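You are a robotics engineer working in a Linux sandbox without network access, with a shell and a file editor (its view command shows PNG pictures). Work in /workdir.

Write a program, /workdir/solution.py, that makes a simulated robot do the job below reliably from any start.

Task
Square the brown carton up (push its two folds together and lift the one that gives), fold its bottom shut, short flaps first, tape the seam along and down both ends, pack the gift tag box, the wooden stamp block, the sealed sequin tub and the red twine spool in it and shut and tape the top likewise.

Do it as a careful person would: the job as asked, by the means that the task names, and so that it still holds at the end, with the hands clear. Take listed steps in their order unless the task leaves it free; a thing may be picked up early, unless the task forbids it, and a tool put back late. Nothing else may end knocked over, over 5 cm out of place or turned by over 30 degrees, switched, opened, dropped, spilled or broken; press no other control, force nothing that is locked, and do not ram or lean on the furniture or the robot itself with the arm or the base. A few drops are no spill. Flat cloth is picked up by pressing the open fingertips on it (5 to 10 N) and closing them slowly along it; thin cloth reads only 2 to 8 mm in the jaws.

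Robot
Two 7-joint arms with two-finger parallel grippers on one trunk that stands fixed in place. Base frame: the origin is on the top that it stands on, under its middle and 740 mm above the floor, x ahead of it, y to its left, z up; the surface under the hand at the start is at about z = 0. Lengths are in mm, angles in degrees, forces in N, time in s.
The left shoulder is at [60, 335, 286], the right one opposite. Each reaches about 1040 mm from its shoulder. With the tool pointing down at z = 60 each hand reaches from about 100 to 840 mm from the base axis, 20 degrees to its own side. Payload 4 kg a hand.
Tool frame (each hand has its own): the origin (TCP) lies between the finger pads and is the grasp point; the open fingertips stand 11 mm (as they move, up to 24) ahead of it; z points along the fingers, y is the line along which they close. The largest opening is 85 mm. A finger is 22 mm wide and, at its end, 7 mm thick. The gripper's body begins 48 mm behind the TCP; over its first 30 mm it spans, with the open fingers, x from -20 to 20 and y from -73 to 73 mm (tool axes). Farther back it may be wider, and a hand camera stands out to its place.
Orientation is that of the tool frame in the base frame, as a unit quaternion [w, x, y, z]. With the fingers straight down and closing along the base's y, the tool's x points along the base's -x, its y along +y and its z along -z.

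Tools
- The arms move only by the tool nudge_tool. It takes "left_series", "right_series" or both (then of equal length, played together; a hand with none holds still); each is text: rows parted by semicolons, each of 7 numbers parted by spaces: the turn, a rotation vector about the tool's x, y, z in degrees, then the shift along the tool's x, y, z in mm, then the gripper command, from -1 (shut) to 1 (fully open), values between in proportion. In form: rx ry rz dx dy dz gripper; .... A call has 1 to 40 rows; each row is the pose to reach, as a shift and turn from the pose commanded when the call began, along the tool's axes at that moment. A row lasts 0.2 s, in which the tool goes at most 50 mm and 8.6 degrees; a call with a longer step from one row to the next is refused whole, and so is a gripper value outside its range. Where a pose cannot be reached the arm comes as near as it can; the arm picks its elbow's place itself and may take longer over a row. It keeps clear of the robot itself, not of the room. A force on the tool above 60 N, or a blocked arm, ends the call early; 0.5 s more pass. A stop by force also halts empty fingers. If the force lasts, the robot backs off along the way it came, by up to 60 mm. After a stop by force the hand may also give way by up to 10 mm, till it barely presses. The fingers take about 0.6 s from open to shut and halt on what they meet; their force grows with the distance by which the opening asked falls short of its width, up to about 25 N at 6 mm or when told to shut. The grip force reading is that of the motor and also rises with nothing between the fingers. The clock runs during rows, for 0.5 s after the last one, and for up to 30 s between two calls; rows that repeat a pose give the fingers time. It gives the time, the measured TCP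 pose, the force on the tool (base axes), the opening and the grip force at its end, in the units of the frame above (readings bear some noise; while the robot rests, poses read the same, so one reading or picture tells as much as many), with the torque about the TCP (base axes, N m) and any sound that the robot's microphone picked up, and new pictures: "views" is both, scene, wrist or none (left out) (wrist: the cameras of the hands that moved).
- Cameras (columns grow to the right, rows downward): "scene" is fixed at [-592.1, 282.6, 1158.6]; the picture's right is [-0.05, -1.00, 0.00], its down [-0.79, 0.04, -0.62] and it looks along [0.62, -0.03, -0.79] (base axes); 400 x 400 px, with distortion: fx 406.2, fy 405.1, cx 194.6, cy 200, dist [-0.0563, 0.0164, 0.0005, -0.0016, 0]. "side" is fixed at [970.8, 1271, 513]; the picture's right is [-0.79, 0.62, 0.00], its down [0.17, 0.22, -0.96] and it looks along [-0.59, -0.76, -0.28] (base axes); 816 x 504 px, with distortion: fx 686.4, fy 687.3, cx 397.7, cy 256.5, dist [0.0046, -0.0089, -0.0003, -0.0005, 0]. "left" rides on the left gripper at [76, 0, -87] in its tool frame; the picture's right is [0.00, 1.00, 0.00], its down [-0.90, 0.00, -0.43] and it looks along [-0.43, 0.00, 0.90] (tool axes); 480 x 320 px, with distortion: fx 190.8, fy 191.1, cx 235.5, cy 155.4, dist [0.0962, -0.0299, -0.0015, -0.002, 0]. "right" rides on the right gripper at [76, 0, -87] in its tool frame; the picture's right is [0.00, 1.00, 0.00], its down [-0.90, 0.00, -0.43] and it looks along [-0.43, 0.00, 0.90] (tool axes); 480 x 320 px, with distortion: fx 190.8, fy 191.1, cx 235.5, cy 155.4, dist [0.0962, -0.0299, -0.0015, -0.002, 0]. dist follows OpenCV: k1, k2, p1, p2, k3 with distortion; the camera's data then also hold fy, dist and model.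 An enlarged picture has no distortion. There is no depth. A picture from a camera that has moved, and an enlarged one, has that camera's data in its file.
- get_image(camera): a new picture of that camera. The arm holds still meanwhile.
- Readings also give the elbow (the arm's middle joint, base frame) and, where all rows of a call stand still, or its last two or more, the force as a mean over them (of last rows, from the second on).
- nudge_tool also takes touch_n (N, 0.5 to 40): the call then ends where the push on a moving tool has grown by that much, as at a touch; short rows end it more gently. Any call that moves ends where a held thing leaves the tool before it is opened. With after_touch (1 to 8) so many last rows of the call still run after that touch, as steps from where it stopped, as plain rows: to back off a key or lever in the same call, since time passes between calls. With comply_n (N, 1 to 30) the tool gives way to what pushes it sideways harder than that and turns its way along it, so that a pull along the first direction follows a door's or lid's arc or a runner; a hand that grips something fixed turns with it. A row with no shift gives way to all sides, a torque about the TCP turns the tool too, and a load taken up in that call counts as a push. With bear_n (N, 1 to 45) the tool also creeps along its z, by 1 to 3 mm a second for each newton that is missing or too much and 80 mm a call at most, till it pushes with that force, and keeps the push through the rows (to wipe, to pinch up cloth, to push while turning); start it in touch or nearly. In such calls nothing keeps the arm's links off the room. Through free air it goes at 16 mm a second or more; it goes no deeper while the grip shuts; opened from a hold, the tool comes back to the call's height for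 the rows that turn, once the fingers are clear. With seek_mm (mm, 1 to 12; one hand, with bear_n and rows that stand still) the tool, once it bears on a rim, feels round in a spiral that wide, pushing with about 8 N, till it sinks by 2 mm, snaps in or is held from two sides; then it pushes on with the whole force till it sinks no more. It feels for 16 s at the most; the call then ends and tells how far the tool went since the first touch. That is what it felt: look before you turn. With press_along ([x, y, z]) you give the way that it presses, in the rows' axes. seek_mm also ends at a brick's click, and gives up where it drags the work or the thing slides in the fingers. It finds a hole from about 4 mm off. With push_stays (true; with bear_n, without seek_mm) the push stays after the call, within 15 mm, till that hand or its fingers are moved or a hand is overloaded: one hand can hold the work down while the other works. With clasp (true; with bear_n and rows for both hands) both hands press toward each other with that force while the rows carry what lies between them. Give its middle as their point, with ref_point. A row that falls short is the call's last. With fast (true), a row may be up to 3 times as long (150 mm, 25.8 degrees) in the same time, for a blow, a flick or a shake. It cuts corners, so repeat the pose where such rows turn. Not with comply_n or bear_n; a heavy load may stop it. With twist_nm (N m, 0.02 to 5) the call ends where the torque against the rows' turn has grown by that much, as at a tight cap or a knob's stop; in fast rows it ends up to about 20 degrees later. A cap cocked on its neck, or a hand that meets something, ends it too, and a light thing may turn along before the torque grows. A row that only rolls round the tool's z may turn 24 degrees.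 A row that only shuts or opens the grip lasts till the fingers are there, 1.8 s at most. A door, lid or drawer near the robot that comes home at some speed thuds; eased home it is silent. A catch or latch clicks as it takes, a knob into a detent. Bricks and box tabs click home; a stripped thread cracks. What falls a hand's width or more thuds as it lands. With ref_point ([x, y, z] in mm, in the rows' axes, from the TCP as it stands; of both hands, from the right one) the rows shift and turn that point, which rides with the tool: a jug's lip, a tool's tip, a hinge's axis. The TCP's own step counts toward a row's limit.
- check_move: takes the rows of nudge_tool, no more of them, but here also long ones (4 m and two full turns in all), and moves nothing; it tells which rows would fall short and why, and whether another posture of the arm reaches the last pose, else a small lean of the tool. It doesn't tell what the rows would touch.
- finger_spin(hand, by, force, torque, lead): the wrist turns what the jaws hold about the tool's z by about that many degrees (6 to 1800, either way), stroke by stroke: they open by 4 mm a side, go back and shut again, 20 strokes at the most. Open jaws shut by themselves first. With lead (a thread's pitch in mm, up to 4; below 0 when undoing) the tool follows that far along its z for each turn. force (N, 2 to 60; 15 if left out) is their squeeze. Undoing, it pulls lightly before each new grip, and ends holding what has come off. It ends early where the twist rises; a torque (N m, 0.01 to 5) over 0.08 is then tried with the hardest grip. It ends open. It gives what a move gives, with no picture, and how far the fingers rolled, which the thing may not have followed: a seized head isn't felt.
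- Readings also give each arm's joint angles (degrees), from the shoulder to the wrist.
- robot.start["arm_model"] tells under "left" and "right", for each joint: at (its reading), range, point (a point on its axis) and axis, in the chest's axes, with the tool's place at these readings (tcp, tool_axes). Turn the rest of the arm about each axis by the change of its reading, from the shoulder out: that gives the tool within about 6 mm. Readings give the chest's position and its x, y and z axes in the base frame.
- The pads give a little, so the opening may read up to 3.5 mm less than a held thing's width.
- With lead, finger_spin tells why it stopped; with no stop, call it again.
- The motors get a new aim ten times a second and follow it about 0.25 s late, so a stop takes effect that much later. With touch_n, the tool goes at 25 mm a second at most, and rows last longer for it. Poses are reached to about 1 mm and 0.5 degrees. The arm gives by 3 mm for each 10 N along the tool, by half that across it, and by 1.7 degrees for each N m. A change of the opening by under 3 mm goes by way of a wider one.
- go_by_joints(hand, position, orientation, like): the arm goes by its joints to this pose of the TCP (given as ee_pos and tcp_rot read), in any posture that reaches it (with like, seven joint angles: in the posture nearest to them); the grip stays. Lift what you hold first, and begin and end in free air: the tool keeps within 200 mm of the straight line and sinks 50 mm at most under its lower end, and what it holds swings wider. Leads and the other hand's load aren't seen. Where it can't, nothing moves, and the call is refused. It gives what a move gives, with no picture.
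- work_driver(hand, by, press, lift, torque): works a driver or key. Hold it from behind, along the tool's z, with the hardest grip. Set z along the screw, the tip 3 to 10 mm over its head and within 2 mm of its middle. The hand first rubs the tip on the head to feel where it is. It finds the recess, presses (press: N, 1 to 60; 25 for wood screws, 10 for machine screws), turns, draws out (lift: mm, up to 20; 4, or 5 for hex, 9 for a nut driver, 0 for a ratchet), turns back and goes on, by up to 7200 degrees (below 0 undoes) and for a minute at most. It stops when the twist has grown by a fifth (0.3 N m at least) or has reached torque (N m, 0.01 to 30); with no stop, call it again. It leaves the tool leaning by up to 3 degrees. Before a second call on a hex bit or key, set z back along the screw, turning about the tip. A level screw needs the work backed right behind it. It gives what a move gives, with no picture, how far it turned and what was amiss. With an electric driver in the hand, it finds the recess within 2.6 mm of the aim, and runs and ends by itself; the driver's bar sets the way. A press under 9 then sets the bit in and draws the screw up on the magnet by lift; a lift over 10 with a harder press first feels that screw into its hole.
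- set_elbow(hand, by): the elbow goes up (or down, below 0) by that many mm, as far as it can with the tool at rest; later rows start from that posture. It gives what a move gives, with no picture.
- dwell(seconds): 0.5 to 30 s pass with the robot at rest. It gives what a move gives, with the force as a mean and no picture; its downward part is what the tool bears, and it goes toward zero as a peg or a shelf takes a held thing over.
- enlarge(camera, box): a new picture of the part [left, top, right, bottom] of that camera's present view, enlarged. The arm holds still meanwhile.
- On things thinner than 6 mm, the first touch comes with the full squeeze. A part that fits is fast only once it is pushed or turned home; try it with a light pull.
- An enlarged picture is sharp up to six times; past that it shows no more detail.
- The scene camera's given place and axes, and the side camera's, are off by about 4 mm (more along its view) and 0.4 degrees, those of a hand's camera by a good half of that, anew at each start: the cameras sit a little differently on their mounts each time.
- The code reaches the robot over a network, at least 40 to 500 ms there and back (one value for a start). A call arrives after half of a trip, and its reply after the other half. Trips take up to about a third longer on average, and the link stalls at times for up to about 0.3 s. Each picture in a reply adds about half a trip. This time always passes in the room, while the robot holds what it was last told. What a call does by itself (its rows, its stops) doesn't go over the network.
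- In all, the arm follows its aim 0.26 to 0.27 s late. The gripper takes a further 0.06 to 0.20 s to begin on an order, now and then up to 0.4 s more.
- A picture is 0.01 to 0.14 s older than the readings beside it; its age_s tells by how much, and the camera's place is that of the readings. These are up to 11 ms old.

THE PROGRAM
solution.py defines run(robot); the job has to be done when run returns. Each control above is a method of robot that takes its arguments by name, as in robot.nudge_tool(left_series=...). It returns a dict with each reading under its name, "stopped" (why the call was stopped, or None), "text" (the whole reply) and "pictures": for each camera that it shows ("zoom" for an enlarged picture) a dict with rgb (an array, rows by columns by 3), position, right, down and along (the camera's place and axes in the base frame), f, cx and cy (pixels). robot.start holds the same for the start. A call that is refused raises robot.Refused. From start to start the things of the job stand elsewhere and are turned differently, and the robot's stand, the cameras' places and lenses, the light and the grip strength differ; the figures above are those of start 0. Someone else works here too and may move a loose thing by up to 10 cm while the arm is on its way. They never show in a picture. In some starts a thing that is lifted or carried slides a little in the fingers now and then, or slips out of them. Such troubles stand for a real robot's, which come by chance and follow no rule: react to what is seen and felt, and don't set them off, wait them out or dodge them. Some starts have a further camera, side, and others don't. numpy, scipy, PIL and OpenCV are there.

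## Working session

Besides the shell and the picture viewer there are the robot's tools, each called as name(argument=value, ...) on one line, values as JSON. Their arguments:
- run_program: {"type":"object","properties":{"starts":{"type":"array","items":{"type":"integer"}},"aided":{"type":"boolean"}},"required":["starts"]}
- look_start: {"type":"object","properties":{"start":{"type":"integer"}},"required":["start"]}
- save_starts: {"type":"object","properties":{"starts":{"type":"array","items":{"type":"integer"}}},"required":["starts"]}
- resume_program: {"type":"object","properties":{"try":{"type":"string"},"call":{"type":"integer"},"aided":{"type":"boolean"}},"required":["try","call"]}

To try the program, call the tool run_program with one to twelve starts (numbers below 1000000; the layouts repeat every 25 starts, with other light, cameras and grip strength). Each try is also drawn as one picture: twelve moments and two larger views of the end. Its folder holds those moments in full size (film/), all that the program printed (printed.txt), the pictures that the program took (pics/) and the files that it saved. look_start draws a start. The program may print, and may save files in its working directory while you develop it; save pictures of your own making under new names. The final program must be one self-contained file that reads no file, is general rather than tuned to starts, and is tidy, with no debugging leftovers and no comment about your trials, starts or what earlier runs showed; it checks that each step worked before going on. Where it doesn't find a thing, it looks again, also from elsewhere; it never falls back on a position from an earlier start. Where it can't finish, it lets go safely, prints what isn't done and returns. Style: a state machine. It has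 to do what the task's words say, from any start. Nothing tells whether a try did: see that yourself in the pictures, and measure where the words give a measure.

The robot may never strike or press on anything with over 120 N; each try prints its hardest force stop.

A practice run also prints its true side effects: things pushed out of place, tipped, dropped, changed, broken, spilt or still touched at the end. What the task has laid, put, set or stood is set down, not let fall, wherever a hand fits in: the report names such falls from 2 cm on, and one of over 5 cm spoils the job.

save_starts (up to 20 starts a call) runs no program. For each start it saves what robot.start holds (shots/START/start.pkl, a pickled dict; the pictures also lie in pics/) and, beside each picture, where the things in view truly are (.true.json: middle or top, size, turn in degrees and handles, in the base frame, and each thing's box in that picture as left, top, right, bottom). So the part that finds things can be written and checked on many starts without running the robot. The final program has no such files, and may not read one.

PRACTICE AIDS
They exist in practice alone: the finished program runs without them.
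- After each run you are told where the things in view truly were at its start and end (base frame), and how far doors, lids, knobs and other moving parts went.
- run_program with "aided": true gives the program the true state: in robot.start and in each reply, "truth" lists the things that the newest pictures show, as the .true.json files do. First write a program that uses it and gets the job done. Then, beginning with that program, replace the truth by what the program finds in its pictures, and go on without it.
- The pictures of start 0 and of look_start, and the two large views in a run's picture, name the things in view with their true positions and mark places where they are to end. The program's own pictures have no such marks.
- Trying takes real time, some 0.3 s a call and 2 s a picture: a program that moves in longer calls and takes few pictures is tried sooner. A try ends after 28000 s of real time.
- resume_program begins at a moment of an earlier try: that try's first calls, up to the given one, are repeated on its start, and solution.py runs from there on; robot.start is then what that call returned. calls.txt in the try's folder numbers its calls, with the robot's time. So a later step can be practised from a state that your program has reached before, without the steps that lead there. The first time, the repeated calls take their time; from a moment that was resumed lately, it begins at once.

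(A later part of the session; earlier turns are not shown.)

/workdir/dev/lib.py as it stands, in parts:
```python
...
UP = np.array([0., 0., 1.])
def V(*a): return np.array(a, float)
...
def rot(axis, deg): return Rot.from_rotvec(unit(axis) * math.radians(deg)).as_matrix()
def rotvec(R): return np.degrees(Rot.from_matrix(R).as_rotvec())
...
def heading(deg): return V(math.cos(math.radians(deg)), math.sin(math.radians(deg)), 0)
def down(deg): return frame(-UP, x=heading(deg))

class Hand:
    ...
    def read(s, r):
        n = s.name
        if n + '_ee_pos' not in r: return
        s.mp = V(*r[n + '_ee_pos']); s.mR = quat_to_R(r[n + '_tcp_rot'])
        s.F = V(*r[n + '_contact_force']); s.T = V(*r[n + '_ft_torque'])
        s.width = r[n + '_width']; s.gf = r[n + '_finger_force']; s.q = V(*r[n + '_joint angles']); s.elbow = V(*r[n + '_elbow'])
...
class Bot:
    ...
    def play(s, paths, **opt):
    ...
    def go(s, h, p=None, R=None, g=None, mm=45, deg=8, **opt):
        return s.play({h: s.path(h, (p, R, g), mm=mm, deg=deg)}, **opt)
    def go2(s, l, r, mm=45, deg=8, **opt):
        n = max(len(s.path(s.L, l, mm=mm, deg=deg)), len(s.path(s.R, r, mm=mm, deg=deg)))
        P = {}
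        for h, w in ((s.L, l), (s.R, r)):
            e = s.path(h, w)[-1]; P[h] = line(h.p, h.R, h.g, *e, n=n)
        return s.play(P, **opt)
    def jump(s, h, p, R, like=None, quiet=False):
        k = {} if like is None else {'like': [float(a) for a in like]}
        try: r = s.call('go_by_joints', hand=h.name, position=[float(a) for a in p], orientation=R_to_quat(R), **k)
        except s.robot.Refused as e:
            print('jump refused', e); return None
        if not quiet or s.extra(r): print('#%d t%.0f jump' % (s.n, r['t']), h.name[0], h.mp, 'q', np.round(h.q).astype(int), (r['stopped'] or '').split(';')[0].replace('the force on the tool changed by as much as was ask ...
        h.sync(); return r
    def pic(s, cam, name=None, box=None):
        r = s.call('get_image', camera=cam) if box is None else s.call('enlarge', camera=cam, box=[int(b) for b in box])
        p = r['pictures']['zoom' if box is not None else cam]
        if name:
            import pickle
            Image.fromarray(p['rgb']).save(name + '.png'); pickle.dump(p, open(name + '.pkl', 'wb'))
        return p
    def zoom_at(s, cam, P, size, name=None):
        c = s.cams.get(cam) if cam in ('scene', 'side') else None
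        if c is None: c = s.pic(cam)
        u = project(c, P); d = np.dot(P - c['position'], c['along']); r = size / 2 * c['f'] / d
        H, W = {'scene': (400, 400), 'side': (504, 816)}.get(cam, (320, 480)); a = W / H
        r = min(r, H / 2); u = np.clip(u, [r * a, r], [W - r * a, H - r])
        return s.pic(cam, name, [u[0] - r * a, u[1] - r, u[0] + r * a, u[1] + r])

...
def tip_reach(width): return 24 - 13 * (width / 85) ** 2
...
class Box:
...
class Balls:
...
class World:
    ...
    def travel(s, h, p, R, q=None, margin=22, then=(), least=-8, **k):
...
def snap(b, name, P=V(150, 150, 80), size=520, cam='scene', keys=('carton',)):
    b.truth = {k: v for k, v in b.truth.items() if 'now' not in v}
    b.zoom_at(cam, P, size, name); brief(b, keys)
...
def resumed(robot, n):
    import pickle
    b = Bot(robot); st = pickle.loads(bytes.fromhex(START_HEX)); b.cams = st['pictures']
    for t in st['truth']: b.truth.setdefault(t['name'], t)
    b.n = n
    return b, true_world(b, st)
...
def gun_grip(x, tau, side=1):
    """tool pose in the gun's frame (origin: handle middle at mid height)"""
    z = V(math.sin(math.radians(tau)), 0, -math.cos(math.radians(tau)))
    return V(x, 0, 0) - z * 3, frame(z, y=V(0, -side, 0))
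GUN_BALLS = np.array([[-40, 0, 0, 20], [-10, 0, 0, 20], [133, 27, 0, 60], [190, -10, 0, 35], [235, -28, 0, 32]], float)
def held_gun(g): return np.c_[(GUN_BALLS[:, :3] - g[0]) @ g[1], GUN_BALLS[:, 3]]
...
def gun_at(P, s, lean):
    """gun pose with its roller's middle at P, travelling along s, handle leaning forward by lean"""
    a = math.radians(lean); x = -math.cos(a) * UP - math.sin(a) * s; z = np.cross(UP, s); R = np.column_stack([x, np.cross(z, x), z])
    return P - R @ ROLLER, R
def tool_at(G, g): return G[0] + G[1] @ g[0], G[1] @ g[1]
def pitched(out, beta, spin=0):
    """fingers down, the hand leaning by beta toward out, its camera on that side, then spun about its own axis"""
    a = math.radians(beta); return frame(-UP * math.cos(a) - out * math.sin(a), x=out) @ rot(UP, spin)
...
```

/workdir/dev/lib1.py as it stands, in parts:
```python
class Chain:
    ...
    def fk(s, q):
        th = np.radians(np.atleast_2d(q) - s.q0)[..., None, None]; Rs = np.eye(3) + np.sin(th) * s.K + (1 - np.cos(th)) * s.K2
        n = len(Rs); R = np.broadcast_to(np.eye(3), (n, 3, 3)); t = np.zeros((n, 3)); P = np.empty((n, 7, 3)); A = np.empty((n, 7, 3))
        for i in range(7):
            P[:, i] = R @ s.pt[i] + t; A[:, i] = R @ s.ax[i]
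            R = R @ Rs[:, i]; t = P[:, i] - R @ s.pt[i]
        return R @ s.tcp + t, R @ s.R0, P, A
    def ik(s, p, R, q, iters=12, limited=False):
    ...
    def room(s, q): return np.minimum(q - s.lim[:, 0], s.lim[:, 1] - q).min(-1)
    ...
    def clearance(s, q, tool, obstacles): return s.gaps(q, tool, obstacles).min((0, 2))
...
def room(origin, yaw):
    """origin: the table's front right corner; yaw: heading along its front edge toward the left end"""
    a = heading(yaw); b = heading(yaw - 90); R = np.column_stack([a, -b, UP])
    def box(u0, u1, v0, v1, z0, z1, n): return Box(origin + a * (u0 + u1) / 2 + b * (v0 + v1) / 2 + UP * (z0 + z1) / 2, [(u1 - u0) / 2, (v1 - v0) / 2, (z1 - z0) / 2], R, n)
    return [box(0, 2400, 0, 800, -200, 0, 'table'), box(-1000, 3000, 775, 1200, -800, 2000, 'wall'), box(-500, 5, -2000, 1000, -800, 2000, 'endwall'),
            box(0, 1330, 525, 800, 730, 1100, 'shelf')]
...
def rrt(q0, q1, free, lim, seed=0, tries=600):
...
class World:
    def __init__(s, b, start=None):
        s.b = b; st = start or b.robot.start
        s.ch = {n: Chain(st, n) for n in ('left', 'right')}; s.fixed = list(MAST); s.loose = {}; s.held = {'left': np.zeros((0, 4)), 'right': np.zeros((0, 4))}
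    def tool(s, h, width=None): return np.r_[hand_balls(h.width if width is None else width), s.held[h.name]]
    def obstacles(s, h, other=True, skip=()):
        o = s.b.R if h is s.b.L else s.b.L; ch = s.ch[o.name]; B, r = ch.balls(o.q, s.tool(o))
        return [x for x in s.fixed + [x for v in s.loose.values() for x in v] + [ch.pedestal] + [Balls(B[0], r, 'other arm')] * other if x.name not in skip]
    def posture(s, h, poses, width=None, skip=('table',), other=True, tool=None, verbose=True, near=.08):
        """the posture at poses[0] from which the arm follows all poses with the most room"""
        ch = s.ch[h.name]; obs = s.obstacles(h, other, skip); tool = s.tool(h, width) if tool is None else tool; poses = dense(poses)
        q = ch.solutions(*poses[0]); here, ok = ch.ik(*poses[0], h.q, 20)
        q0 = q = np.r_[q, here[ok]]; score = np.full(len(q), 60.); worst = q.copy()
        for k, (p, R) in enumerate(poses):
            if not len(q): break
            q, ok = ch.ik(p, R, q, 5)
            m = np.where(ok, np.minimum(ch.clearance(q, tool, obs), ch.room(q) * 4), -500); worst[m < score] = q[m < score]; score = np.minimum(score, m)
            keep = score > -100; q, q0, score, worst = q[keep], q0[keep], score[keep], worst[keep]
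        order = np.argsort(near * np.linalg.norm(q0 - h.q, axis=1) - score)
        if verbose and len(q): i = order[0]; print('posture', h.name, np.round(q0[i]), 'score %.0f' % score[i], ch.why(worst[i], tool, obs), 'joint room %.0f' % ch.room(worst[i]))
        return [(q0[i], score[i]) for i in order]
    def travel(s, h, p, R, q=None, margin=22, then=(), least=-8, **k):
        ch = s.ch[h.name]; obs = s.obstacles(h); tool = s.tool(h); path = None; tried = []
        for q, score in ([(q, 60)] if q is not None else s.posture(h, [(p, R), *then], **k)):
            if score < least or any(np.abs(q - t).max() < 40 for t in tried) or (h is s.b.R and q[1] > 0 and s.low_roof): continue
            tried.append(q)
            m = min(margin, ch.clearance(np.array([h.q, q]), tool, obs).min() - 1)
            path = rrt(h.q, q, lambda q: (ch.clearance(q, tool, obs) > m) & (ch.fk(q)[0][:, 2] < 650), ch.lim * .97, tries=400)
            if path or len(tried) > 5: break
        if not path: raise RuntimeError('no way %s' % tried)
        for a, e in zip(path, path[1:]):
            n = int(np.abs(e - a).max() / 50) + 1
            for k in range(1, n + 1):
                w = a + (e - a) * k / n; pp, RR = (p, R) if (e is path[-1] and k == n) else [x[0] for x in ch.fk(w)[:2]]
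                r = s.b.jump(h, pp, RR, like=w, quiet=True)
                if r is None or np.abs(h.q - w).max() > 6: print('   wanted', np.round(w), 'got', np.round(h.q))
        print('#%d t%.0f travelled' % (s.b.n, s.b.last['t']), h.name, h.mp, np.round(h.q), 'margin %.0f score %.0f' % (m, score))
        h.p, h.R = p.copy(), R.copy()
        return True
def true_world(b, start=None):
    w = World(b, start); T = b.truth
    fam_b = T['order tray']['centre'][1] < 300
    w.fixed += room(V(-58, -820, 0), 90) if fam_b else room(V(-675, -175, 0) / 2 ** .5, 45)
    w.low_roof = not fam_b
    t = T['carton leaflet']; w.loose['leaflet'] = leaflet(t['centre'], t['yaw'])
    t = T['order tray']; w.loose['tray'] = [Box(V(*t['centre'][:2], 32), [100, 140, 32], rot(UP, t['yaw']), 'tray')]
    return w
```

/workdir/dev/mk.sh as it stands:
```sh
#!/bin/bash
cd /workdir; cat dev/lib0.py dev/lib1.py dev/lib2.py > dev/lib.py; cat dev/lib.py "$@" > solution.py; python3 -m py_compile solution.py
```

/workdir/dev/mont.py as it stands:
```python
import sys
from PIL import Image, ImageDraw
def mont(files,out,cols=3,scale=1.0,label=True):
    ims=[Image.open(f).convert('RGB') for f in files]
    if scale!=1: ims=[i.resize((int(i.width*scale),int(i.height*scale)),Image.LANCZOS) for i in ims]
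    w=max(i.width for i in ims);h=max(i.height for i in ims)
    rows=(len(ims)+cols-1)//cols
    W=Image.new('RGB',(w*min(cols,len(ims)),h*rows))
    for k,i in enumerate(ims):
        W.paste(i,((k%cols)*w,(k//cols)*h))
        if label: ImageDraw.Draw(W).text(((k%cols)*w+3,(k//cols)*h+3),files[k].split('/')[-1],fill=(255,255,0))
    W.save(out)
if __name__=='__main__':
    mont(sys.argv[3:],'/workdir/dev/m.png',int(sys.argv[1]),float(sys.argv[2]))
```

View /workdir/dev/m.png

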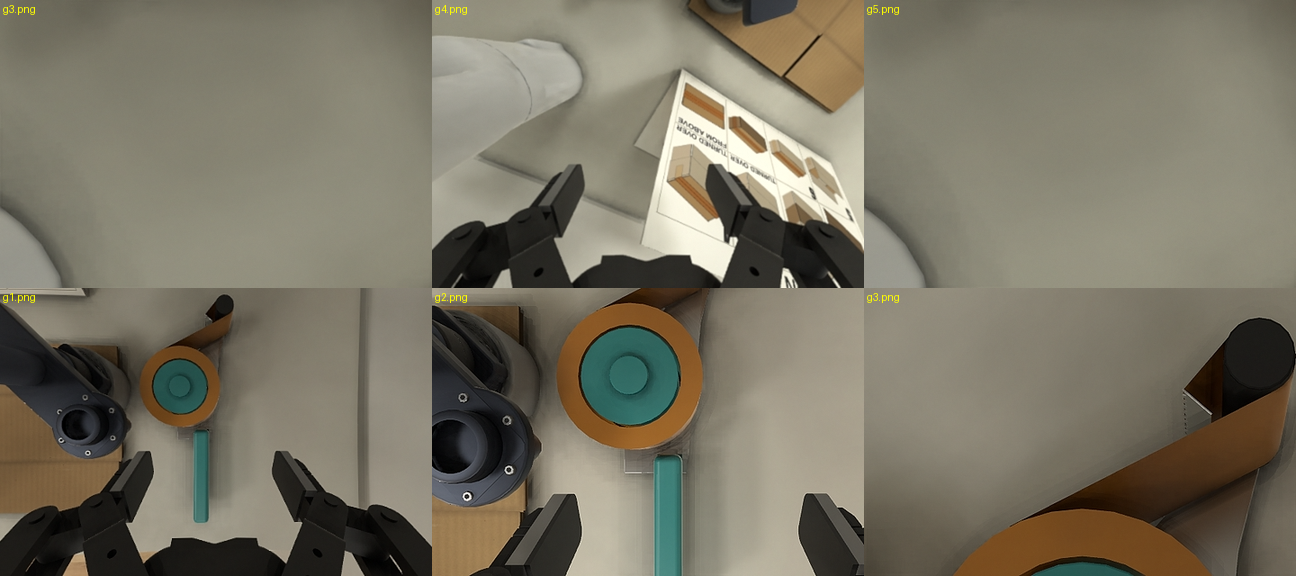

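```bash
cd /workdir; cat > dev/e3.py <<'EOF'
def run(robot):
    b,w=resumed(robot,137); L,R_=b.L,b.R; L.g=R_.g=-1
    C=V(289,281,0); s=heading(44); ey=heading(-46)
    b.go2((L.p+UP*70-ey*25,),(R_.p+UP*70+ey*25,),mm=10); snap(b,'a0',C+UP*150,500,'side')
    b.go2((L.p+UP*60+s*100,None,.2),(R_.p+UP*40-s*50,None,.4))
    w.loose['box']=[Box(C+UP*120,[115,80,120],rot(UP,44),'box')]
    G=V(-213,-23,29),rot(UP,-45); g=gun_grip(45,50,1); p,R=tool_at(G,g)
    w.loose['gun']=[Balls(G[0]+GUN_BALLS[:,:3]@G[1].T,GUN_BALLS[:,3],'gun')]
    w.travel(L,p+UP*120,R,then=[(p,R),(p+UP*150,R)],skip=('table','gun'))
    Rr=down(224); P=C+s*75
    w.travel(R_,P+UP*290,Rr,then=[(P+UP*200,Rr)],skip=('table','box'))
    b.go(R_,P+UP*235,mm=10); snap(b,'a1',C+UP*150,500,'side')
    b.play({R_:[(P+UP*z,Rr,g_) for z,g_ in zip(np.linspace(230,200,8),np.linspace(.3,-.5,8))]}); snap(b,'a2',C+UP*150,500,'side')
    b.go(L,p+UP*30); b.go(L,p,mm=15,touch_n=8)
    b.play({L:[(L.p,L.R,-1)]*2}); b.go(L,L.p+UP*80,mm=10)
    w.held['left']=held_gun(g); del w.loose['gun']
    b.go(L,L.p+heading(135)*230+UP*40,mm=30)
    T=lambda a,z,l: tool_at(gun_at(C+s*a+UP*z,s,l),g); H=180
    w.travel(L,*T(-150,H+30,-12),then=[T(-140,H-45,-12),T(-126,H+12,-10),T(0,H+12,0),T(126,H+12,30),T(126,H-50,52)],skip=('table','box','other arm'),margin=30)
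    snap(b,'a3',C+UP*250,700,'side'); snap(b,'a4',C+UP*250,700,'scene')
EOF
dev/mk.sh dev/hex_start.py dev/e3.py
```

```text
(no output)
```

resume_program(try="035_start13", call=137, aided=true)

```text
start 13: the program crashed; ended at 251 s after 6 calls; force stops 0; side effects: none; picture: runs/036_start13/film.png
truly, at the start (base frame, mm): brown carton middle [113.0, 198.0, 2.0], turned -135.0 degrees; gift tag box middle [307.0, 579.0, 20.0], turned 48.0 degrees; brown carton inside top [82.0, 230.0, 79.0], turned -135.0 degrees; wooden stamp block middle [396.0, 427.0, 16.0], turned 41.0 degrees; sealed sequin tub middle [458.0, 497.0, 29.0], turned 45.0 degrees; red twine spool middle [375.0, 526.0, 34.0], turned -135.0 degrees; carton leaflet middle [325.0, -14.0, 133.0], turned -135.0 degrees; order tray middle [371.0, 515.0, 5.0], turned 45.0 degrees
truly, at the end (base frame, mm): brown carton middle [235.0, 338.0, 127.0], turned -136.0 degrees; gift tag box middle [322.0, 585.0, 20.0], turned 53.0 degrees; brown carton inside top [288.0, 283.0, 171.0], turned -136.0 degrees; wooden stamp block middle [421.0, 440.0, 16.0], turned 45.0 degrees; sealed sequin tub middle [478.0, 514.0, 29.0], turned 49.0 degrees; red twine spool middle [393.0, 538.0, 34.0], turned -130.0 degrees; brown carton back bottom flap middle [319.0, 244.0, 204.0], turned to 45.5 degrees (shut 90.0, open 0.0); teal tape gun middle [-134.0, -77.0, 29.0], turned -45.0 degrees; brown carton right bottom flap middle [234.0, 229.0, 172.0], turned to 91.9 degrees (shut 90.0, open 0.0); brown carton front bottom flap middle [254.0, 318.0, 204.0], turned to 45.6 degrees (shut 90.0, open 0.0); brown carton back wall middle [338.0, 225.0, 127.0], turned to 91.8 degrees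 (shut 90.0, open 0.0); brown carton left bottom flap middle [339.0, 333.0, 172.0], turned to 92.5 degrees (shut 90.0, open 0.0); brown carton right wall middle [206.0, 203.0, 127.0], turned to 88.2 degrees (shut 90.0, open 0.0); brown carton left wall middle [367.0, 359.0, 127.0], turned to 88.2 degrees (shut 90.0, open 0.0); brown carton right top flap middle [206.0, 203.0, 42.0], turned to -0.0 degrees (shut 90.0, open 0.0); brown carton back top flap middle [338.0, 225.0, 38.0], turned to 1.0 degrees (shut 90.0, open 0.0)
truly, parts that move: brown carton left bottom flap turns from 90 (shut) to 0 (open) degrees: 69.7 at the start, 69.7 to 161.8 on the way, 92.5 at the end; brown carton right bottom flap turns from 90 (shut) to 0 (open) degrees: 75.2 at the start, 75.2 to 161 on the way, 91.9 at the end; brown carton right wall turns from 90 (shut) to 0 (open) degrees: 87.4 at the start, 87.4 to 90 on the way, 88.2 at the end; brown carton front bottom flap turns from 90 (shut) to 0 (open) degrees: -1.5 at the start, -1.5 to 89.1 on the way, 45.6 at the end; brown carton left wall turns from 90 (shut) to 0 (open) degrees: 87.4 at the start, 87.4 to 90 on the way, 88.2 at the end; brown carton back bottom flap turns from 90 (shut) to 0 (open) degrees: -0.9 at the start, -0.9 to 88.7 on the way, 45.5 at the end; brown carton back wall turns from 90 (shut) to 0 (open) degrees: 92.6 at the start, 90 to 92.6 on the way, 91.8 at the end; brown carton right top flap turns from 90 (shut) to 0 (open) degrees: -0 at the start, -0 to -0 on the way, -0 at the end
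#138 t239 l [250.6 329.3 273.3] err 2.0/0.3 F [0.3 0.1 0. ] w 0.1 q [-15   0  14 121 -18  81 -12]  
#138 t239 r [310.7 244.8 272.5] err 4.3/0.4 F [-0.3  0.2  0.5] w 0.0 q [-113  -28 -172   83  -11   43  173]  
    brown carton [235, 338, 127] yaw -136 tilt 90, back B=45.5, front B=45.6, left B=92.5, left wall=88.2, right B=91.9, right wall=88.2
#140 t241 l [321.4 398.5 334. ] err 1.6/0.2 F [-0.4 -0.5  0.6] w 51.6 q [-18   9  17  98 -18  96 -10]  
#140 t241 r [274.5 210.1 312. ] err 0.6/0.5 F [ 0.5  0.5 -0.1] w 59.1 q [-105  -20 -165   87  -12   47  172]  
posture left [  9. -98. -66. 101. -59.  77. -41.] score 41 41 bracket ball 32 joint room 25
   wanted [ 28. -52. -24.  81. -35.  92. -18.] got [ 47. -43. -37.  80. -12.  83. -40.]
#143 t251 travelled left [-182.1  -53.6  150.4] [  9. -96. -68. 101. -58.  76. -42.] margin 22 score 41
Traceback (most recent call last):
  File "solution.py", line 365, in run
    w.travel(R_,P+UP*290,Rr,then=[(P+UP*200,Rr)],skip=('table','box'))
    ~~~~~~~~^^^^^^^^^^^^^^^^^^^^^^^^^^^^^^^^^^^^^^^^^^^^^^^^^^^^^^^^^^
  File "solution.py", line 287, in travel
    if not path: raise RuntimeError('no way %s' % tried)
                 ^^^^^^^^^^^^^^^^^^^^^^^^^^^^^^^^^^^^^^^
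RuntimeError: no way []
```

```bash
cd /workdir; head -12 runs/036_start13/printed.txt | cut -c1-160; python3 dev/mont.py 2 0.6 runs/036_start13/a[0-3].png
```

```text
#138 t239 l [250.6 329.3 273.3] err 2.0/0.3 F [0.3 0.1 0. ] w 0.1 q [-15   0  14 121 -18  81 -12]  
#138 t239 r [310.7 244.8 272.5] err 4.3/0.4 F [-0.3  0.2  0.5] w 0.0 q [-113  -28 -172   83  -11   43  173]  
    brown carton [235, 338, 127] yaw -136 tilt 90, back B=45.5, front B=45.6, left B=92.5, left wall=88.2, right B=91.9, right wall=88.2
#140 t241 l [321.4 398.5 334. ] err 1.6/0.2 F [-0.4 -0.5  0.6] w 51.6 q [-18   9  17  98 -18  96 -10]  
#140 t241 r [274.5 210.1 312. ] err 0.6/0.5 F [ 0.5  0.5 -0.1] w 59.1 q [-105  -20 -165   87  -12   47  172]  
posture left [  9. -98. -66. 101. -59.  77. -41.] score 41 41 bracket ball 32 joint room 25
   wanted [ 28. -52. -24.  81. -35.  92. -18.] got [ 47. -43. -37.  80. -12.  83. -40.]
#143 t251 travelled left [-182.1  -53.6  150.4] [  9. -96. -68. 101. -58.  76. -42.] margin 22 score 41
Traceback (most recent call last):
```

View /workdir/dev/m.png

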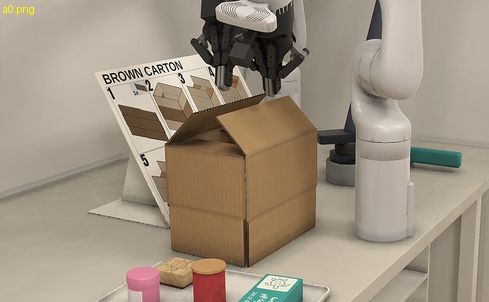

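```bash
cd /workdir; tail -1 runs/036_start13/calls.txt; cat > dev/e3.py <<'EOF'
def run(robot):
    b,w=resumed(robot,143); L,R_=b.L,b.R; L.g=.2; R_.g=.4
    C=V(287,281,0); s=heading(44); ey=heading(-46)
    w.loose['box']=[Box(C+UP*120,[115,80,120],rot(UP,44),'box')]
    G=V(-213,-23,29),rot(UP,-45); g=gun_grip(45,50,1); p,R=tool_at(G,g)
    w.loose['gun']=[Balls(G[0]+GUN_BALLS[:,:3]@G[1].T,GUN_BALLS[:,3],'gun')]
    Rr=pitched(heading(-100),30); P=C+s*65
    def hold(z,wd): return P+UP*(z+11*.5)-Rr[:,2]*tip_reach(wd),Rr,wd/42.5-1
    b.go(R_,g=1)
    w.travel(R_,*hold(280,85)[:2],then=[hold(180,25)[:2]],skip=('table','box'))
    b.go(R_,*hold(225,85),mm=10); snap(b,'a1',C+UP*150,500,'side')
    b.play({R_:[hold(z,wd) for z,wd in zip(np.linspace(220,176,10),np.linspace(80,30,10))]}); snap(b,'a2',C+UP*150,500,'side')
    b.go(L,p+UP*30); b.go(L,p,mm=15,touch_n=8)
    b.play({L:[(L.p,L.R,-1)]*2}); b.go(L,L.p+UP*80,mm=10)
    w.held['left']=held_gun(g); del w.loose['gun']
    b.go(L,L.p+heading(135)*230+UP*40,mm=30)
    T=lambda a,z,l: tool_at(gun_at(C+s*a+UP*z,s,l),g); H=180
    w.travel(L,*T(-150,H+30,-12),then=[T(-140,H-45,-12),T(-126,H+12,-10),T(0,H+12,0),T(126,H+12,30),T(126,H-50,52)],skip=('table','box','other arm'),margin=30)
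    snap(b,'a3',C+UP*250,700,'side'); snap(b,'a4',C+UP*250,700,'scene')
EOF
dev/mk.sh dev/hex_start.py dev/e3.py
```

```text
143 250.9 s go_by_joints
```

resume_program(try="036_start13", call=143, aided=true)

```text
start 13: the program ran to its end; ended at 288 s after 21 calls; force stops 0; side effects: order box back bottom is still touched; order box front bottom is still touched; tape gun is still touched; picture: runs/037_start13/film.png
truly, at the start (base frame, mm): brown carton middle [113.0, 198.0, 2.0], turned -135.0 degrees; gift tag box middle [307.0, 579.0, 20.0], turned 48.0 degrees; brown carton inside top [82.0, 230.0, 79.0], turned -135.0 degrees; wooden stamp block middle [396.0, 427.0, 16.0], turned 41.0 degrees; sealed sequin tub middle [458.0, 497.0, 29.0], turned 45.0 degrees; red twine spool middle [375.0, 526.0, 34.0], turned -135.0 degrees; carton leaflet middle [325.0, -14.0, 133.0], turned -135.0 degrees; order tray middle [371.0, 515.0, 5.0], turned 45.0 degrees
truly, at the end (base frame, mm): brown carton middle [238.0, 341.0, 126.0], turned -137.0 degrees; gift tag box middle [322.0, 585.0, 20.0], turned 53.0 degrees; brown carton inside top [291.0, 285.0, 171.0], turned -137.0 degrees; wooden stamp block middle [421.0, 440.0, 16.0], turned 45.0 degrees; sealed sequin tub middle [478.0, 514.0, 29.0], turned 49.0 degrees; red twine spool middle [393.0, 538.0, 34.0], turned -130.0 degrees; brown carton left bottom flap middle [341.0, 335.0, 172.0], turned to 92.5 degrees (shut 90.0, open 0.0); brown carton back bottom flap middle [313.0, 253.0, 178.0], turned to 88.7 degrees (shut 90.0, open 0.0); brown carton front bottom flap middle [264.0, 313.0, 178.0], turned to 89.0 degrees (shut 90.0, open 0.0); teal tape gun middle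 [-533.0, 235.0, 577.0], turned -122.0 degrees; brown carton left wall middle [370.0, 360.0, 126.0], turned to 87.4 degrees (shut 90.0, open 0.0); brown carton back wall middle [339.0, 225.0, 126.0], turned to 92.6 degrees (shut 90.0, open 0.0); brown carton left top flap middle [370.0, 360.0, 42.0], turned to 0.0 degrees (shut 90.0, open 0.0); brown carton back top flap middle [338.0, 225.0, 38.0], turned to 1.4 degrees (shut 90.0, open 0.0); brown carton front top flap middle [238.0, 340.0, 38.0], turned to 0.6 degrees (shut 90.0, open 0.0); order tray middle [391.0, 527.0, 5.0], turned 50.0 degrees
truly, parts that move: brown carton front bottom flap turns from 90 (shut) to 0 (open) degrees: 89.1 at the start, 45.6 to 89.1 on the way, 89 at the end; brown carton back bottom flap turns from 90 (shut) to 0 (open) degrees: 88.7 at the start, 45.5 to 88.7 on the way, 88.7 at the end; brown carton left bottom flap turns from 90 (shut) to 0 (open) degrees: 92.6 at the start, 92.5 to 92.6 on the way, 92.5 at the end; brown carton back wall turns from 90 (shut) to 0 (open) degrees: 90.8 at the start, 90.8 to 92.6 on the way, 92.6 at the end; brown carton left wall turns from 90 (shut) to 0 (open) degrees: 89.2 at the start, 87.4 to 89.2 on the way, 87.4 at the end; brown carton front top flap turns from 90 (shut) to 0 (open) degrees: 1.3 at the start, 0.6 to 1.4 on the way, 0.6 at the end; brown carton back top flap turns from 90 (shut) to 0 (open) degrees: 0.7 at the start, 0.7 to 1.4 on the way, 1.4 at the end; brown carton left top flap turns from 90 (shut) to 0 (open) degrees: 0 at the start, 0 to 0 on the way, 0 at the end
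#144 t252 r [274.9 210.1 312. ] err 0.0/0.0 F [-0.6  1.  -0.3] w 85.1 q [-105  -20 -165   87  -12   47  172]  
posture right [ -91.  -47. -117.   64.  118.  -69.   49.] score 60 78 mast ball 9 joint room 48
#147 t262 travelled right [332.6 320.6 295. ] [ -90.  -49. -113.   64.  114.  -71.   49.] margin 22 score 60
#148 t264 r [332.8 320.6 240.3] err 0.3/0.2 F [-0.4 -1.1  0.7] w 85.1 q [ -90  -51 -116   70  111  -65   55]  
    brown carton [235, 338, 127] yaw -136 tilt 90, back B=45.5, front B=46, left B=92.5, left wall=88.2, right B=91.9
#150 t268 r [332.7 315.7 206.4] err 5.6/0.3 F [0.  1.2 7.7] w 28.6 q [ -89  -53 -116   75  108  -62   60]  
    brown carton [238, 341, 126] yaw -137 tilt 90, back B=88.1, front B=88.5, left B=92.5, left wall=87.4
#152 t270 l [-183.8  -51.2   61.3] err 2.3/0.3 F [-1.1 -0.3  0.4] w 51.7 q [  11 -106  -74  102  -66   74  -48]  
#153 t272 l [-183.5  -52.2   31.7] err 1.4/0.3 F [ 0.5 -0.2  2.3] w 51.7 q [  11 -108  -77  101  -68   72  -50]  
#154 t274 l [-183.4  -52.3   32.1] err 1.6/0.4 F [1.3 0.  3.5] w 22.0 q [  11 -108  -77  101  -68   72  -50]  
#155 t276 l [-183.2  -52.8  111. ] err 0.6/0.3 F [ 0.5  0.6 -4.4] w 22.0 q [  10 -100  -70  102  -62   75  -44]  
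#156 t278 l [-346.6  110.   150.4] err 1.4/0.2 F [-0.1  0.7 -4.2] w 22.0 q [ 23 -96 -66  76 -51 101 -70]  
posture left [  74.  -32.  -29.  121. -155.  -73.  -55.] score 40 40 tray ball 40 joint room 12
jump refused it found no way there; nothing moved
   wanted [  87.  -39.  -49.  117. -131.   -4.  -61.] got [  75.  -41.  -58.  105. -101.   32.  -53.]
jump refused it found no way there; nothing moved
   wanted [  99.  -36.  -40.  129. -159.  -40.  -70.] got [  75.  -41.  -58.  105. -101.   32.  -53.]
jump refused it found no way there; nothing moved
   wanted [ 105.  -43.  -33.  133. -165.  -53.  -67.] got [  75.  -41.  -58.  105. -101.   32.  -53.]
jump refused it found no way there; nothing moved
   wanted [  74.  -32.  -29.  121. -155.  -73.  -55.] got [  75.  -41.  -58.  105. -101.   32.  -53.]
#162 t285 travelled left [-502.6  265.3  611.3] [  75.  -41.  -58.  105. -101.   32.  -53.] margin 3 score 40
    brown carton [238, 341, 126] yaw -137 tilt 90, back B=88.7, front B=89, left B=92.5, left wall=87.4
    brown carton [238, 341, 126] yaw -137 tilt 90, back B=88.7, front B=89, left B=92.5, left wall=87.4
```

```bash
cd /workdir; head -12 runs/037_start13/printed.txt | cut -c1-160; python3 dev/mont.py 2 0.6 runs/037_start13/a[0-4].png
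```

```text
#144 t252 r [274.9 210.1 312. ] err 0.0/0.0 F [-0.6  1.  -0.3] w 85.1 q [-105  -20 -165   87  -12   47  172]  
posture right [ -91.  -47. -117.   64.  118.  -69.   49.] score 60 78 mast ball 9 joint room 48
#147 t262 travelled right [332.6 320.6 295. ] [ -90.  -49. -113.   64.  114.  -71.   49.] margin 22 score 60
#148 t264 r [332.8 320.6 240.3] err 0.3/0.2 F [-0.4 -1.1  0.7] w 85.1 q [ -90  -51 -116   70  111  -65   55]  
    brown carton [235, 338, 127] yaw -136 tilt 90, back B=45.5, front B=46, left B=92.5, left wall=88.2, right B=91.9
#150 t268 r [332.7 315.7 206.4] err 5.6/0.3 F [0.  1.2 7.7] w 28.6 q [ -89  -53 -116   75  108  -62   60]  
    brown carton [238, 341, 126] yaw -137 tilt 90, back B=88.1, front B=88.5, left B=92.5, left wall=87.4
#152 t270 l [-183.8  -51.2   61.3] err 2.3/0.3 F [-1.1 -0.3  0.4] w 51.7 q [  11 -106  -74  102  -66   74  -48]  
#153 t272 l [-183.5  -52.2   31.7] err 1.4/0.3 F [ 0.5 -0.2  2.3] w 51.7 q [  11 -108  -77  101  -68   72  -50]  
#154 t274 l [-183.4  -52.3   32.1] err 1.6/0.4 F [1.3 0.  3.5] w 22.0 q [  11 -108  -77  101  -68   72  -50]  
#155 t276 l [-183.2  -52.8  111. ] err 0.6/0.3 F [ 0.5  0.6 -4.4] w 22.0 q [  10 -100  -70  102  -62   75  -44]  
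#156 t278 l [-346.6  110.   150.4] err 1.4/0.2 F [-0.1  0.7 -4.2] w 22.0 q [ 23 -96 -66  76 -51 101 -70]  
```

View /workdir/dev/m.png

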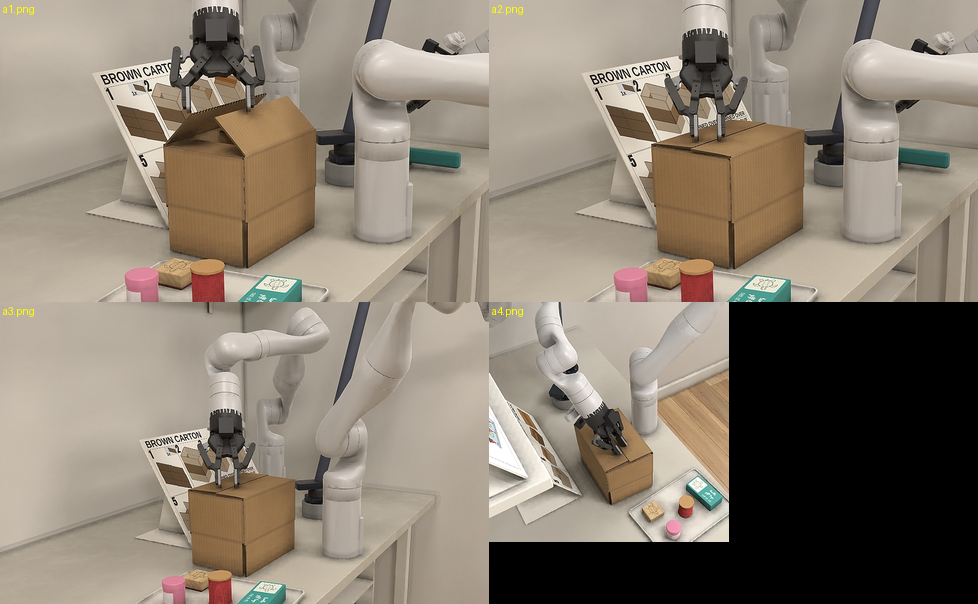

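```bash
cd /workdir; python3 - <<'EOF'
s=open('dev/lib1.py').read()
a=s.index("    def travel(s, h, p, R"); e=s.index("def true_world")
new='''    def travel(s, h, p, R, q=None, margin=22, then=(), least=-8, **k):
        ch = s.ch[h.name]; obs = s.obstacles(h); tool = s.tool(h); path = None; tried = []
        for q, score in ([(q, 60)] if q is not None else s.posture(h, [(p, R), *then], **k)):
            if score < least or any(np.abs(q - t).max() < 40 for t in tried): continue
            tried.append(q)
            m = min(margin, ch.clearance(np.array([h.q, q]), tool, obs).min() - 1)
            path = rrt(h.q, q, lambda q: (ch.clearance(q, tool, obs) > m) & (ch.fk(q)[0][:, 2] < 650), ch.lim * .97, tries=400)
            if path or len(tried) > 5: break
        if not path: raise RuntimeError('no way %s' % tried)
        W = np.concatenate([np.linspace(a, e, int(np.abs(e - a).max()) + 2)[1:] for a, e in zip(path, path[1:])]); P, Rs = ch.fk(W)[:2]
        P[-1], Rs[-1] = p, R; keep = []; last = h.p, h.R
        for i in range(len(W)):
            if i + 1 == len(W) or np.linalg.norm(P[i + 1] - last[0]) > 46 or np.linalg.norm(rotvec(last[1].T @ Rs[i + 1])) > 8 or i - ([0] + keep)[-1] > 12: keep.append(i); last = P[i], Rs[i]
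        while keep:
            q = h.q; n = 0
            for i in keep:
                q, ok = ch.ik(P[i], Rs[i], q, 6); drift = np.abs(q - W[i]).max()
                if n and (not ok[0] or drift > 30 or drift > 5 and (ch.room(q)[0] < 4 or ch.clearance(q, tool, obs)[0] < m - 6)): break
                n += 1
            s.b.play({h: s.b.path(h, *[(P[i], Rs[i]) for i in keep[:n]], mm=49, deg=8.5)}); i = keep[n - 1]; keep = keep[n:]
            if np.abs(h.q - W[i]).max() > 6:
                s.b.jump(h, P[i], Rs[i], like=W[i], quiet=True); print('   wanted', np.round(W[i]), 'got', np.round(h.q))
        print('#%d t%.0f travelled' % (s.b.n, s.b.last['t']), h.name, h.mp, np.round(h.q), 'margin %.0f score %.0f' % (m, score))
        return True
'''
s=s[:a]+new+s[e:]
s=s.replace("q0 = q = np.r_[q, here[ok]];","q0 = q = np.r_[q[s.branch(h, q)], here[ok]];")
s=s.replace("    def tool(s, h,","    def branch(s, h, q): return (q[:, 5] * s.wrist[h.name] > -5) & ((h is s.b.L) | (q[:, 1] < 0) & (q[:, 2] < 0))\n    def tool(s, h,")
s=s.replace("s.loose = {};","s.loose = {}; s.wrist = {'left': 1, 'right': 0};")
open('dev/lib1.py','w').write(s)
EOF
cat > dev/e3.py <<'EOF'
def run(robot):
    b,w=resumed(robot,156); L,R_=b.L,b.R; L.g=-1; R_.g=30/42.5-1
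    C=V(289,283,0); s=heading(44); ey=heading(-46)
    w.loose['box']=[Box(C+UP*90,[115,80,90],rot(UP,44),'box')]
    g=gun_grip(45,50,1); w.held['left']=held_gun(g)
    T=lambda a,z,l: tool_at(gun_at(C+s*a+UP*z,s,l),g); H=180
    w.travel(L,*T(-170,H+40,-12),then=[T(-140,H-45,-12),T(-126,H+12,-10),T(0,H+12,0),T(126,H+12,30),T(126,H-50,52)],skip=('table','box','other arm'),margin=30)
    snap(b,'a3',C+UP*250,700,'side'); snap(b,'a4',C+UP*250,700,'scene')
    b.go(L,*T(-140,H-45,-12)); b.go(L,*T(-110,H-45,-12),touch_n=4); a=(L.p-T(0,H-45,-12)[0])@s; print('a',a)
    b.zoom_at('scene',C-s*120+UP*150,250,'a5'); b.pic('left','a6')
    b.go(L,*T(a+2,H-15,-12),mm=4); b.zoom_at('scene',C-s*120+UP*150,250,'a7'); b.pic('left','a8')
EOF
dev/mk.sh dev/hex_start.py dev/e3.py
```

```text
(no output)
```

resume_program(try="037_start13", call=156, aided=true)

```text
start 13: the program ran to its end; ended at 296 s after 11 calls; force stops 0; side effects: order box back bottom is still touched; order box front bottom is still touched; tape gun is still touched; picture: runs/038_start13/film.png
truly, at the start (base frame, mm): brown carton middle [113.0, 198.0, 2.0], turned -135.0 degrees; gift tag box middle [307.0, 579.0, 20.0], turned 48.0 degrees; brown carton inside top [82.0, 230.0, 79.0], turned -135.0 degrees; wooden stamp block middle [396.0, 427.0, 16.0], turned 41.0 degrees; sealed sequin tub middle [458.0, 497.0, 29.0], turned 45.0 degrees; red twine spool middle [375.0, 526.0, 34.0], turned -135.0 degrees; carton leaflet middle [325.0, -14.0, 133.0], turned -135.0 degrees; order tray middle [371.0, 515.0, 5.0], turned 45.0 degrees
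truly, at the end (base frame, mm): brown carton middle [241.0, 341.0, 126.0], turned -135.0 degrees; gift tag box middle [322.0, 585.0, 20.0], turned 53.0 degrees; brown carton inside top [295.0, 287.0, 171.0], turned -135.0 degrees; wooden stamp block middle [421.0, 440.0, 16.0], turned 45.0 degrees; sealed sequin tub middle [478.0, 514.0, 29.0], turned 49.0 degrees; red twine spool middle [393.0, 538.0, 34.0], turned -130.0 degrees; brown carton left bottom flap middle [344.0, 338.0, 172.0], turned to 92.5 degrees (shut 90.0, open 0.0); brown carton back bottom flap middle [318.0, 255.0, 181.0], turned to 83.8 degrees (shut 90.0, open 0.0); brown carton front bottom flap middle [268.0, 314.0, 180.0], turned to 85.0 degrees (shut 90.0, open 0.0); teal tape gun middle [147.0, 143.0, 294.0], turned 41.0 degrees; brown carton left wall middle [372.0, 363.0, 126.0], turned to 87.4 degrees (shut 90.0, open 0.0); brown carton back wall middle [345.0, 228.0, 127.0], turned to 92.6 degrees (shut 90.0, open 0.0); brown carton right bottom flap middle [242.0, 231.0, 172.0], turned to 91.9 degrees (shut 90.0, open 0.0); brown carton left top flap middle [372.0, 363.0, 42.0], turned to 0.0 degrees (shut 90.0, open 0.0); brown carton right wall middle [214.0, 206.0, 127.0], turned to 87.4 degrees (shut 90.0, open 0.0); brown carton back top flap middle [344.0, 228.0, 38.0], turned to 1.0 degrees (shut 90.0, open 0.0)
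truly, parts that move: brown carton back bottom flap turns from 90 (shut) to 0 (open) degrees: 45.5 at the start, 45.5 to 88.7 on the way, 83.8 at the end; brown carton right bottom flap turns from 90 (shut) to 0 (open) degrees: 91.9 at the start, 91.9 to 91.9 on the way, 91.9 at the end; brown carton front bottom flap turns from 90 (shut) to 0 (open) degrees: 45.6 at the start, 45.6 to 89 on the way, 85 at the end; brown carton back wall turns from 90 (shut) to 0 (open) degrees: 91.8 at the start, 91.8 to 92.6 on the way, 92.6 at the end; brown carton left bottom flap turns from 90 (shut) to 0 (open) degrees: 92.5 at the start, 92.5 to 92.5 on the way, 92.5 at the end; brown carton right wall turns from 90 (shut) to 0 (open) degrees: 88.2 at the start, 87.4 to 88.2 on the way, 87.4 at the end; brown carton left wall turns from 90 (shut) to 0 (open) degrees: 88.2 at the start, 87.4 to 88.2 on the way, 87.4 at the end; brown carton right top flap turns from 90 (shut) to 0 (open) degrees: -0 at the start, -0 to -0 on the way, -0 at the end
posture left [  -2.  -63.  -21.  118.  -30.   80. -151.] score 26 26 own ball 23 joint room 10
#157 t285 l [107.5 121.2 406. ] err 8.0/3.8 F [-15.4  16.9 -10.3] w 22.7 q [ -15  -70  -11  120  -37   89 -136]  the right forearm leant on something, up to 30 N
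#158 t286 jump l [109.1 121.2 404.9] q [  -1  -66  -19  120  -31   79 -150]  the right forearm leant on something, up to 28 N
   wanted [  -2.  -63.  -21.  118.  -30.   80. -151.] got [  -1.  -66.  -19.  120.  -31.   79. -150.]
#158 t286 travelled left [109.1 121.2 404.9] [  -1.  -66.  -19.  120.  -31.   79. -150.] margin -11 score 26
    brown carton [244, 339, 126] yaw -137 tilt 90, back B=85.4, back T=3.2, front B=86.2, left B=92.5, left wall=87.4, right B=91.9, right wall=87.4
    brown carton [244, 339, 126] yaw -137 tilt 90, back B=85.4, back T=3.2, front B=86.2, left B=92.5, left wall=87.4, right B=91.9, right wall=87.4
#161 t289 l [134.2 135.1 318. ] err 1.9/3.7 F [-0.3  1.  -4.8] w 22.7 q [  -3  -64  -24  133  -32   71 -145]  the right forearm leant on something, up to 32 N
#162 t291 l [148.2 150.1 318.2] err 10.8/3.9 F [-2.  -1.4 -4.7] w 22.7 q [  -2  -61  -20  134  -30   68 -142] stopped in row 1 (left hand): touch heard: rip
a -120.71950538340845
#165 t295 l [148.7 150.4 348.5] err 1.6/0.5 F [-3.1 -3.4 -3.8] w 22.7 q [   0  -62  -17  132  -30   70 -142]  heard: rip
```

```bash
cd /workdir; python3 dev/mont.py 3 0.6 runs/038_start13/a[3-8].png
```

```text
(no output)
```

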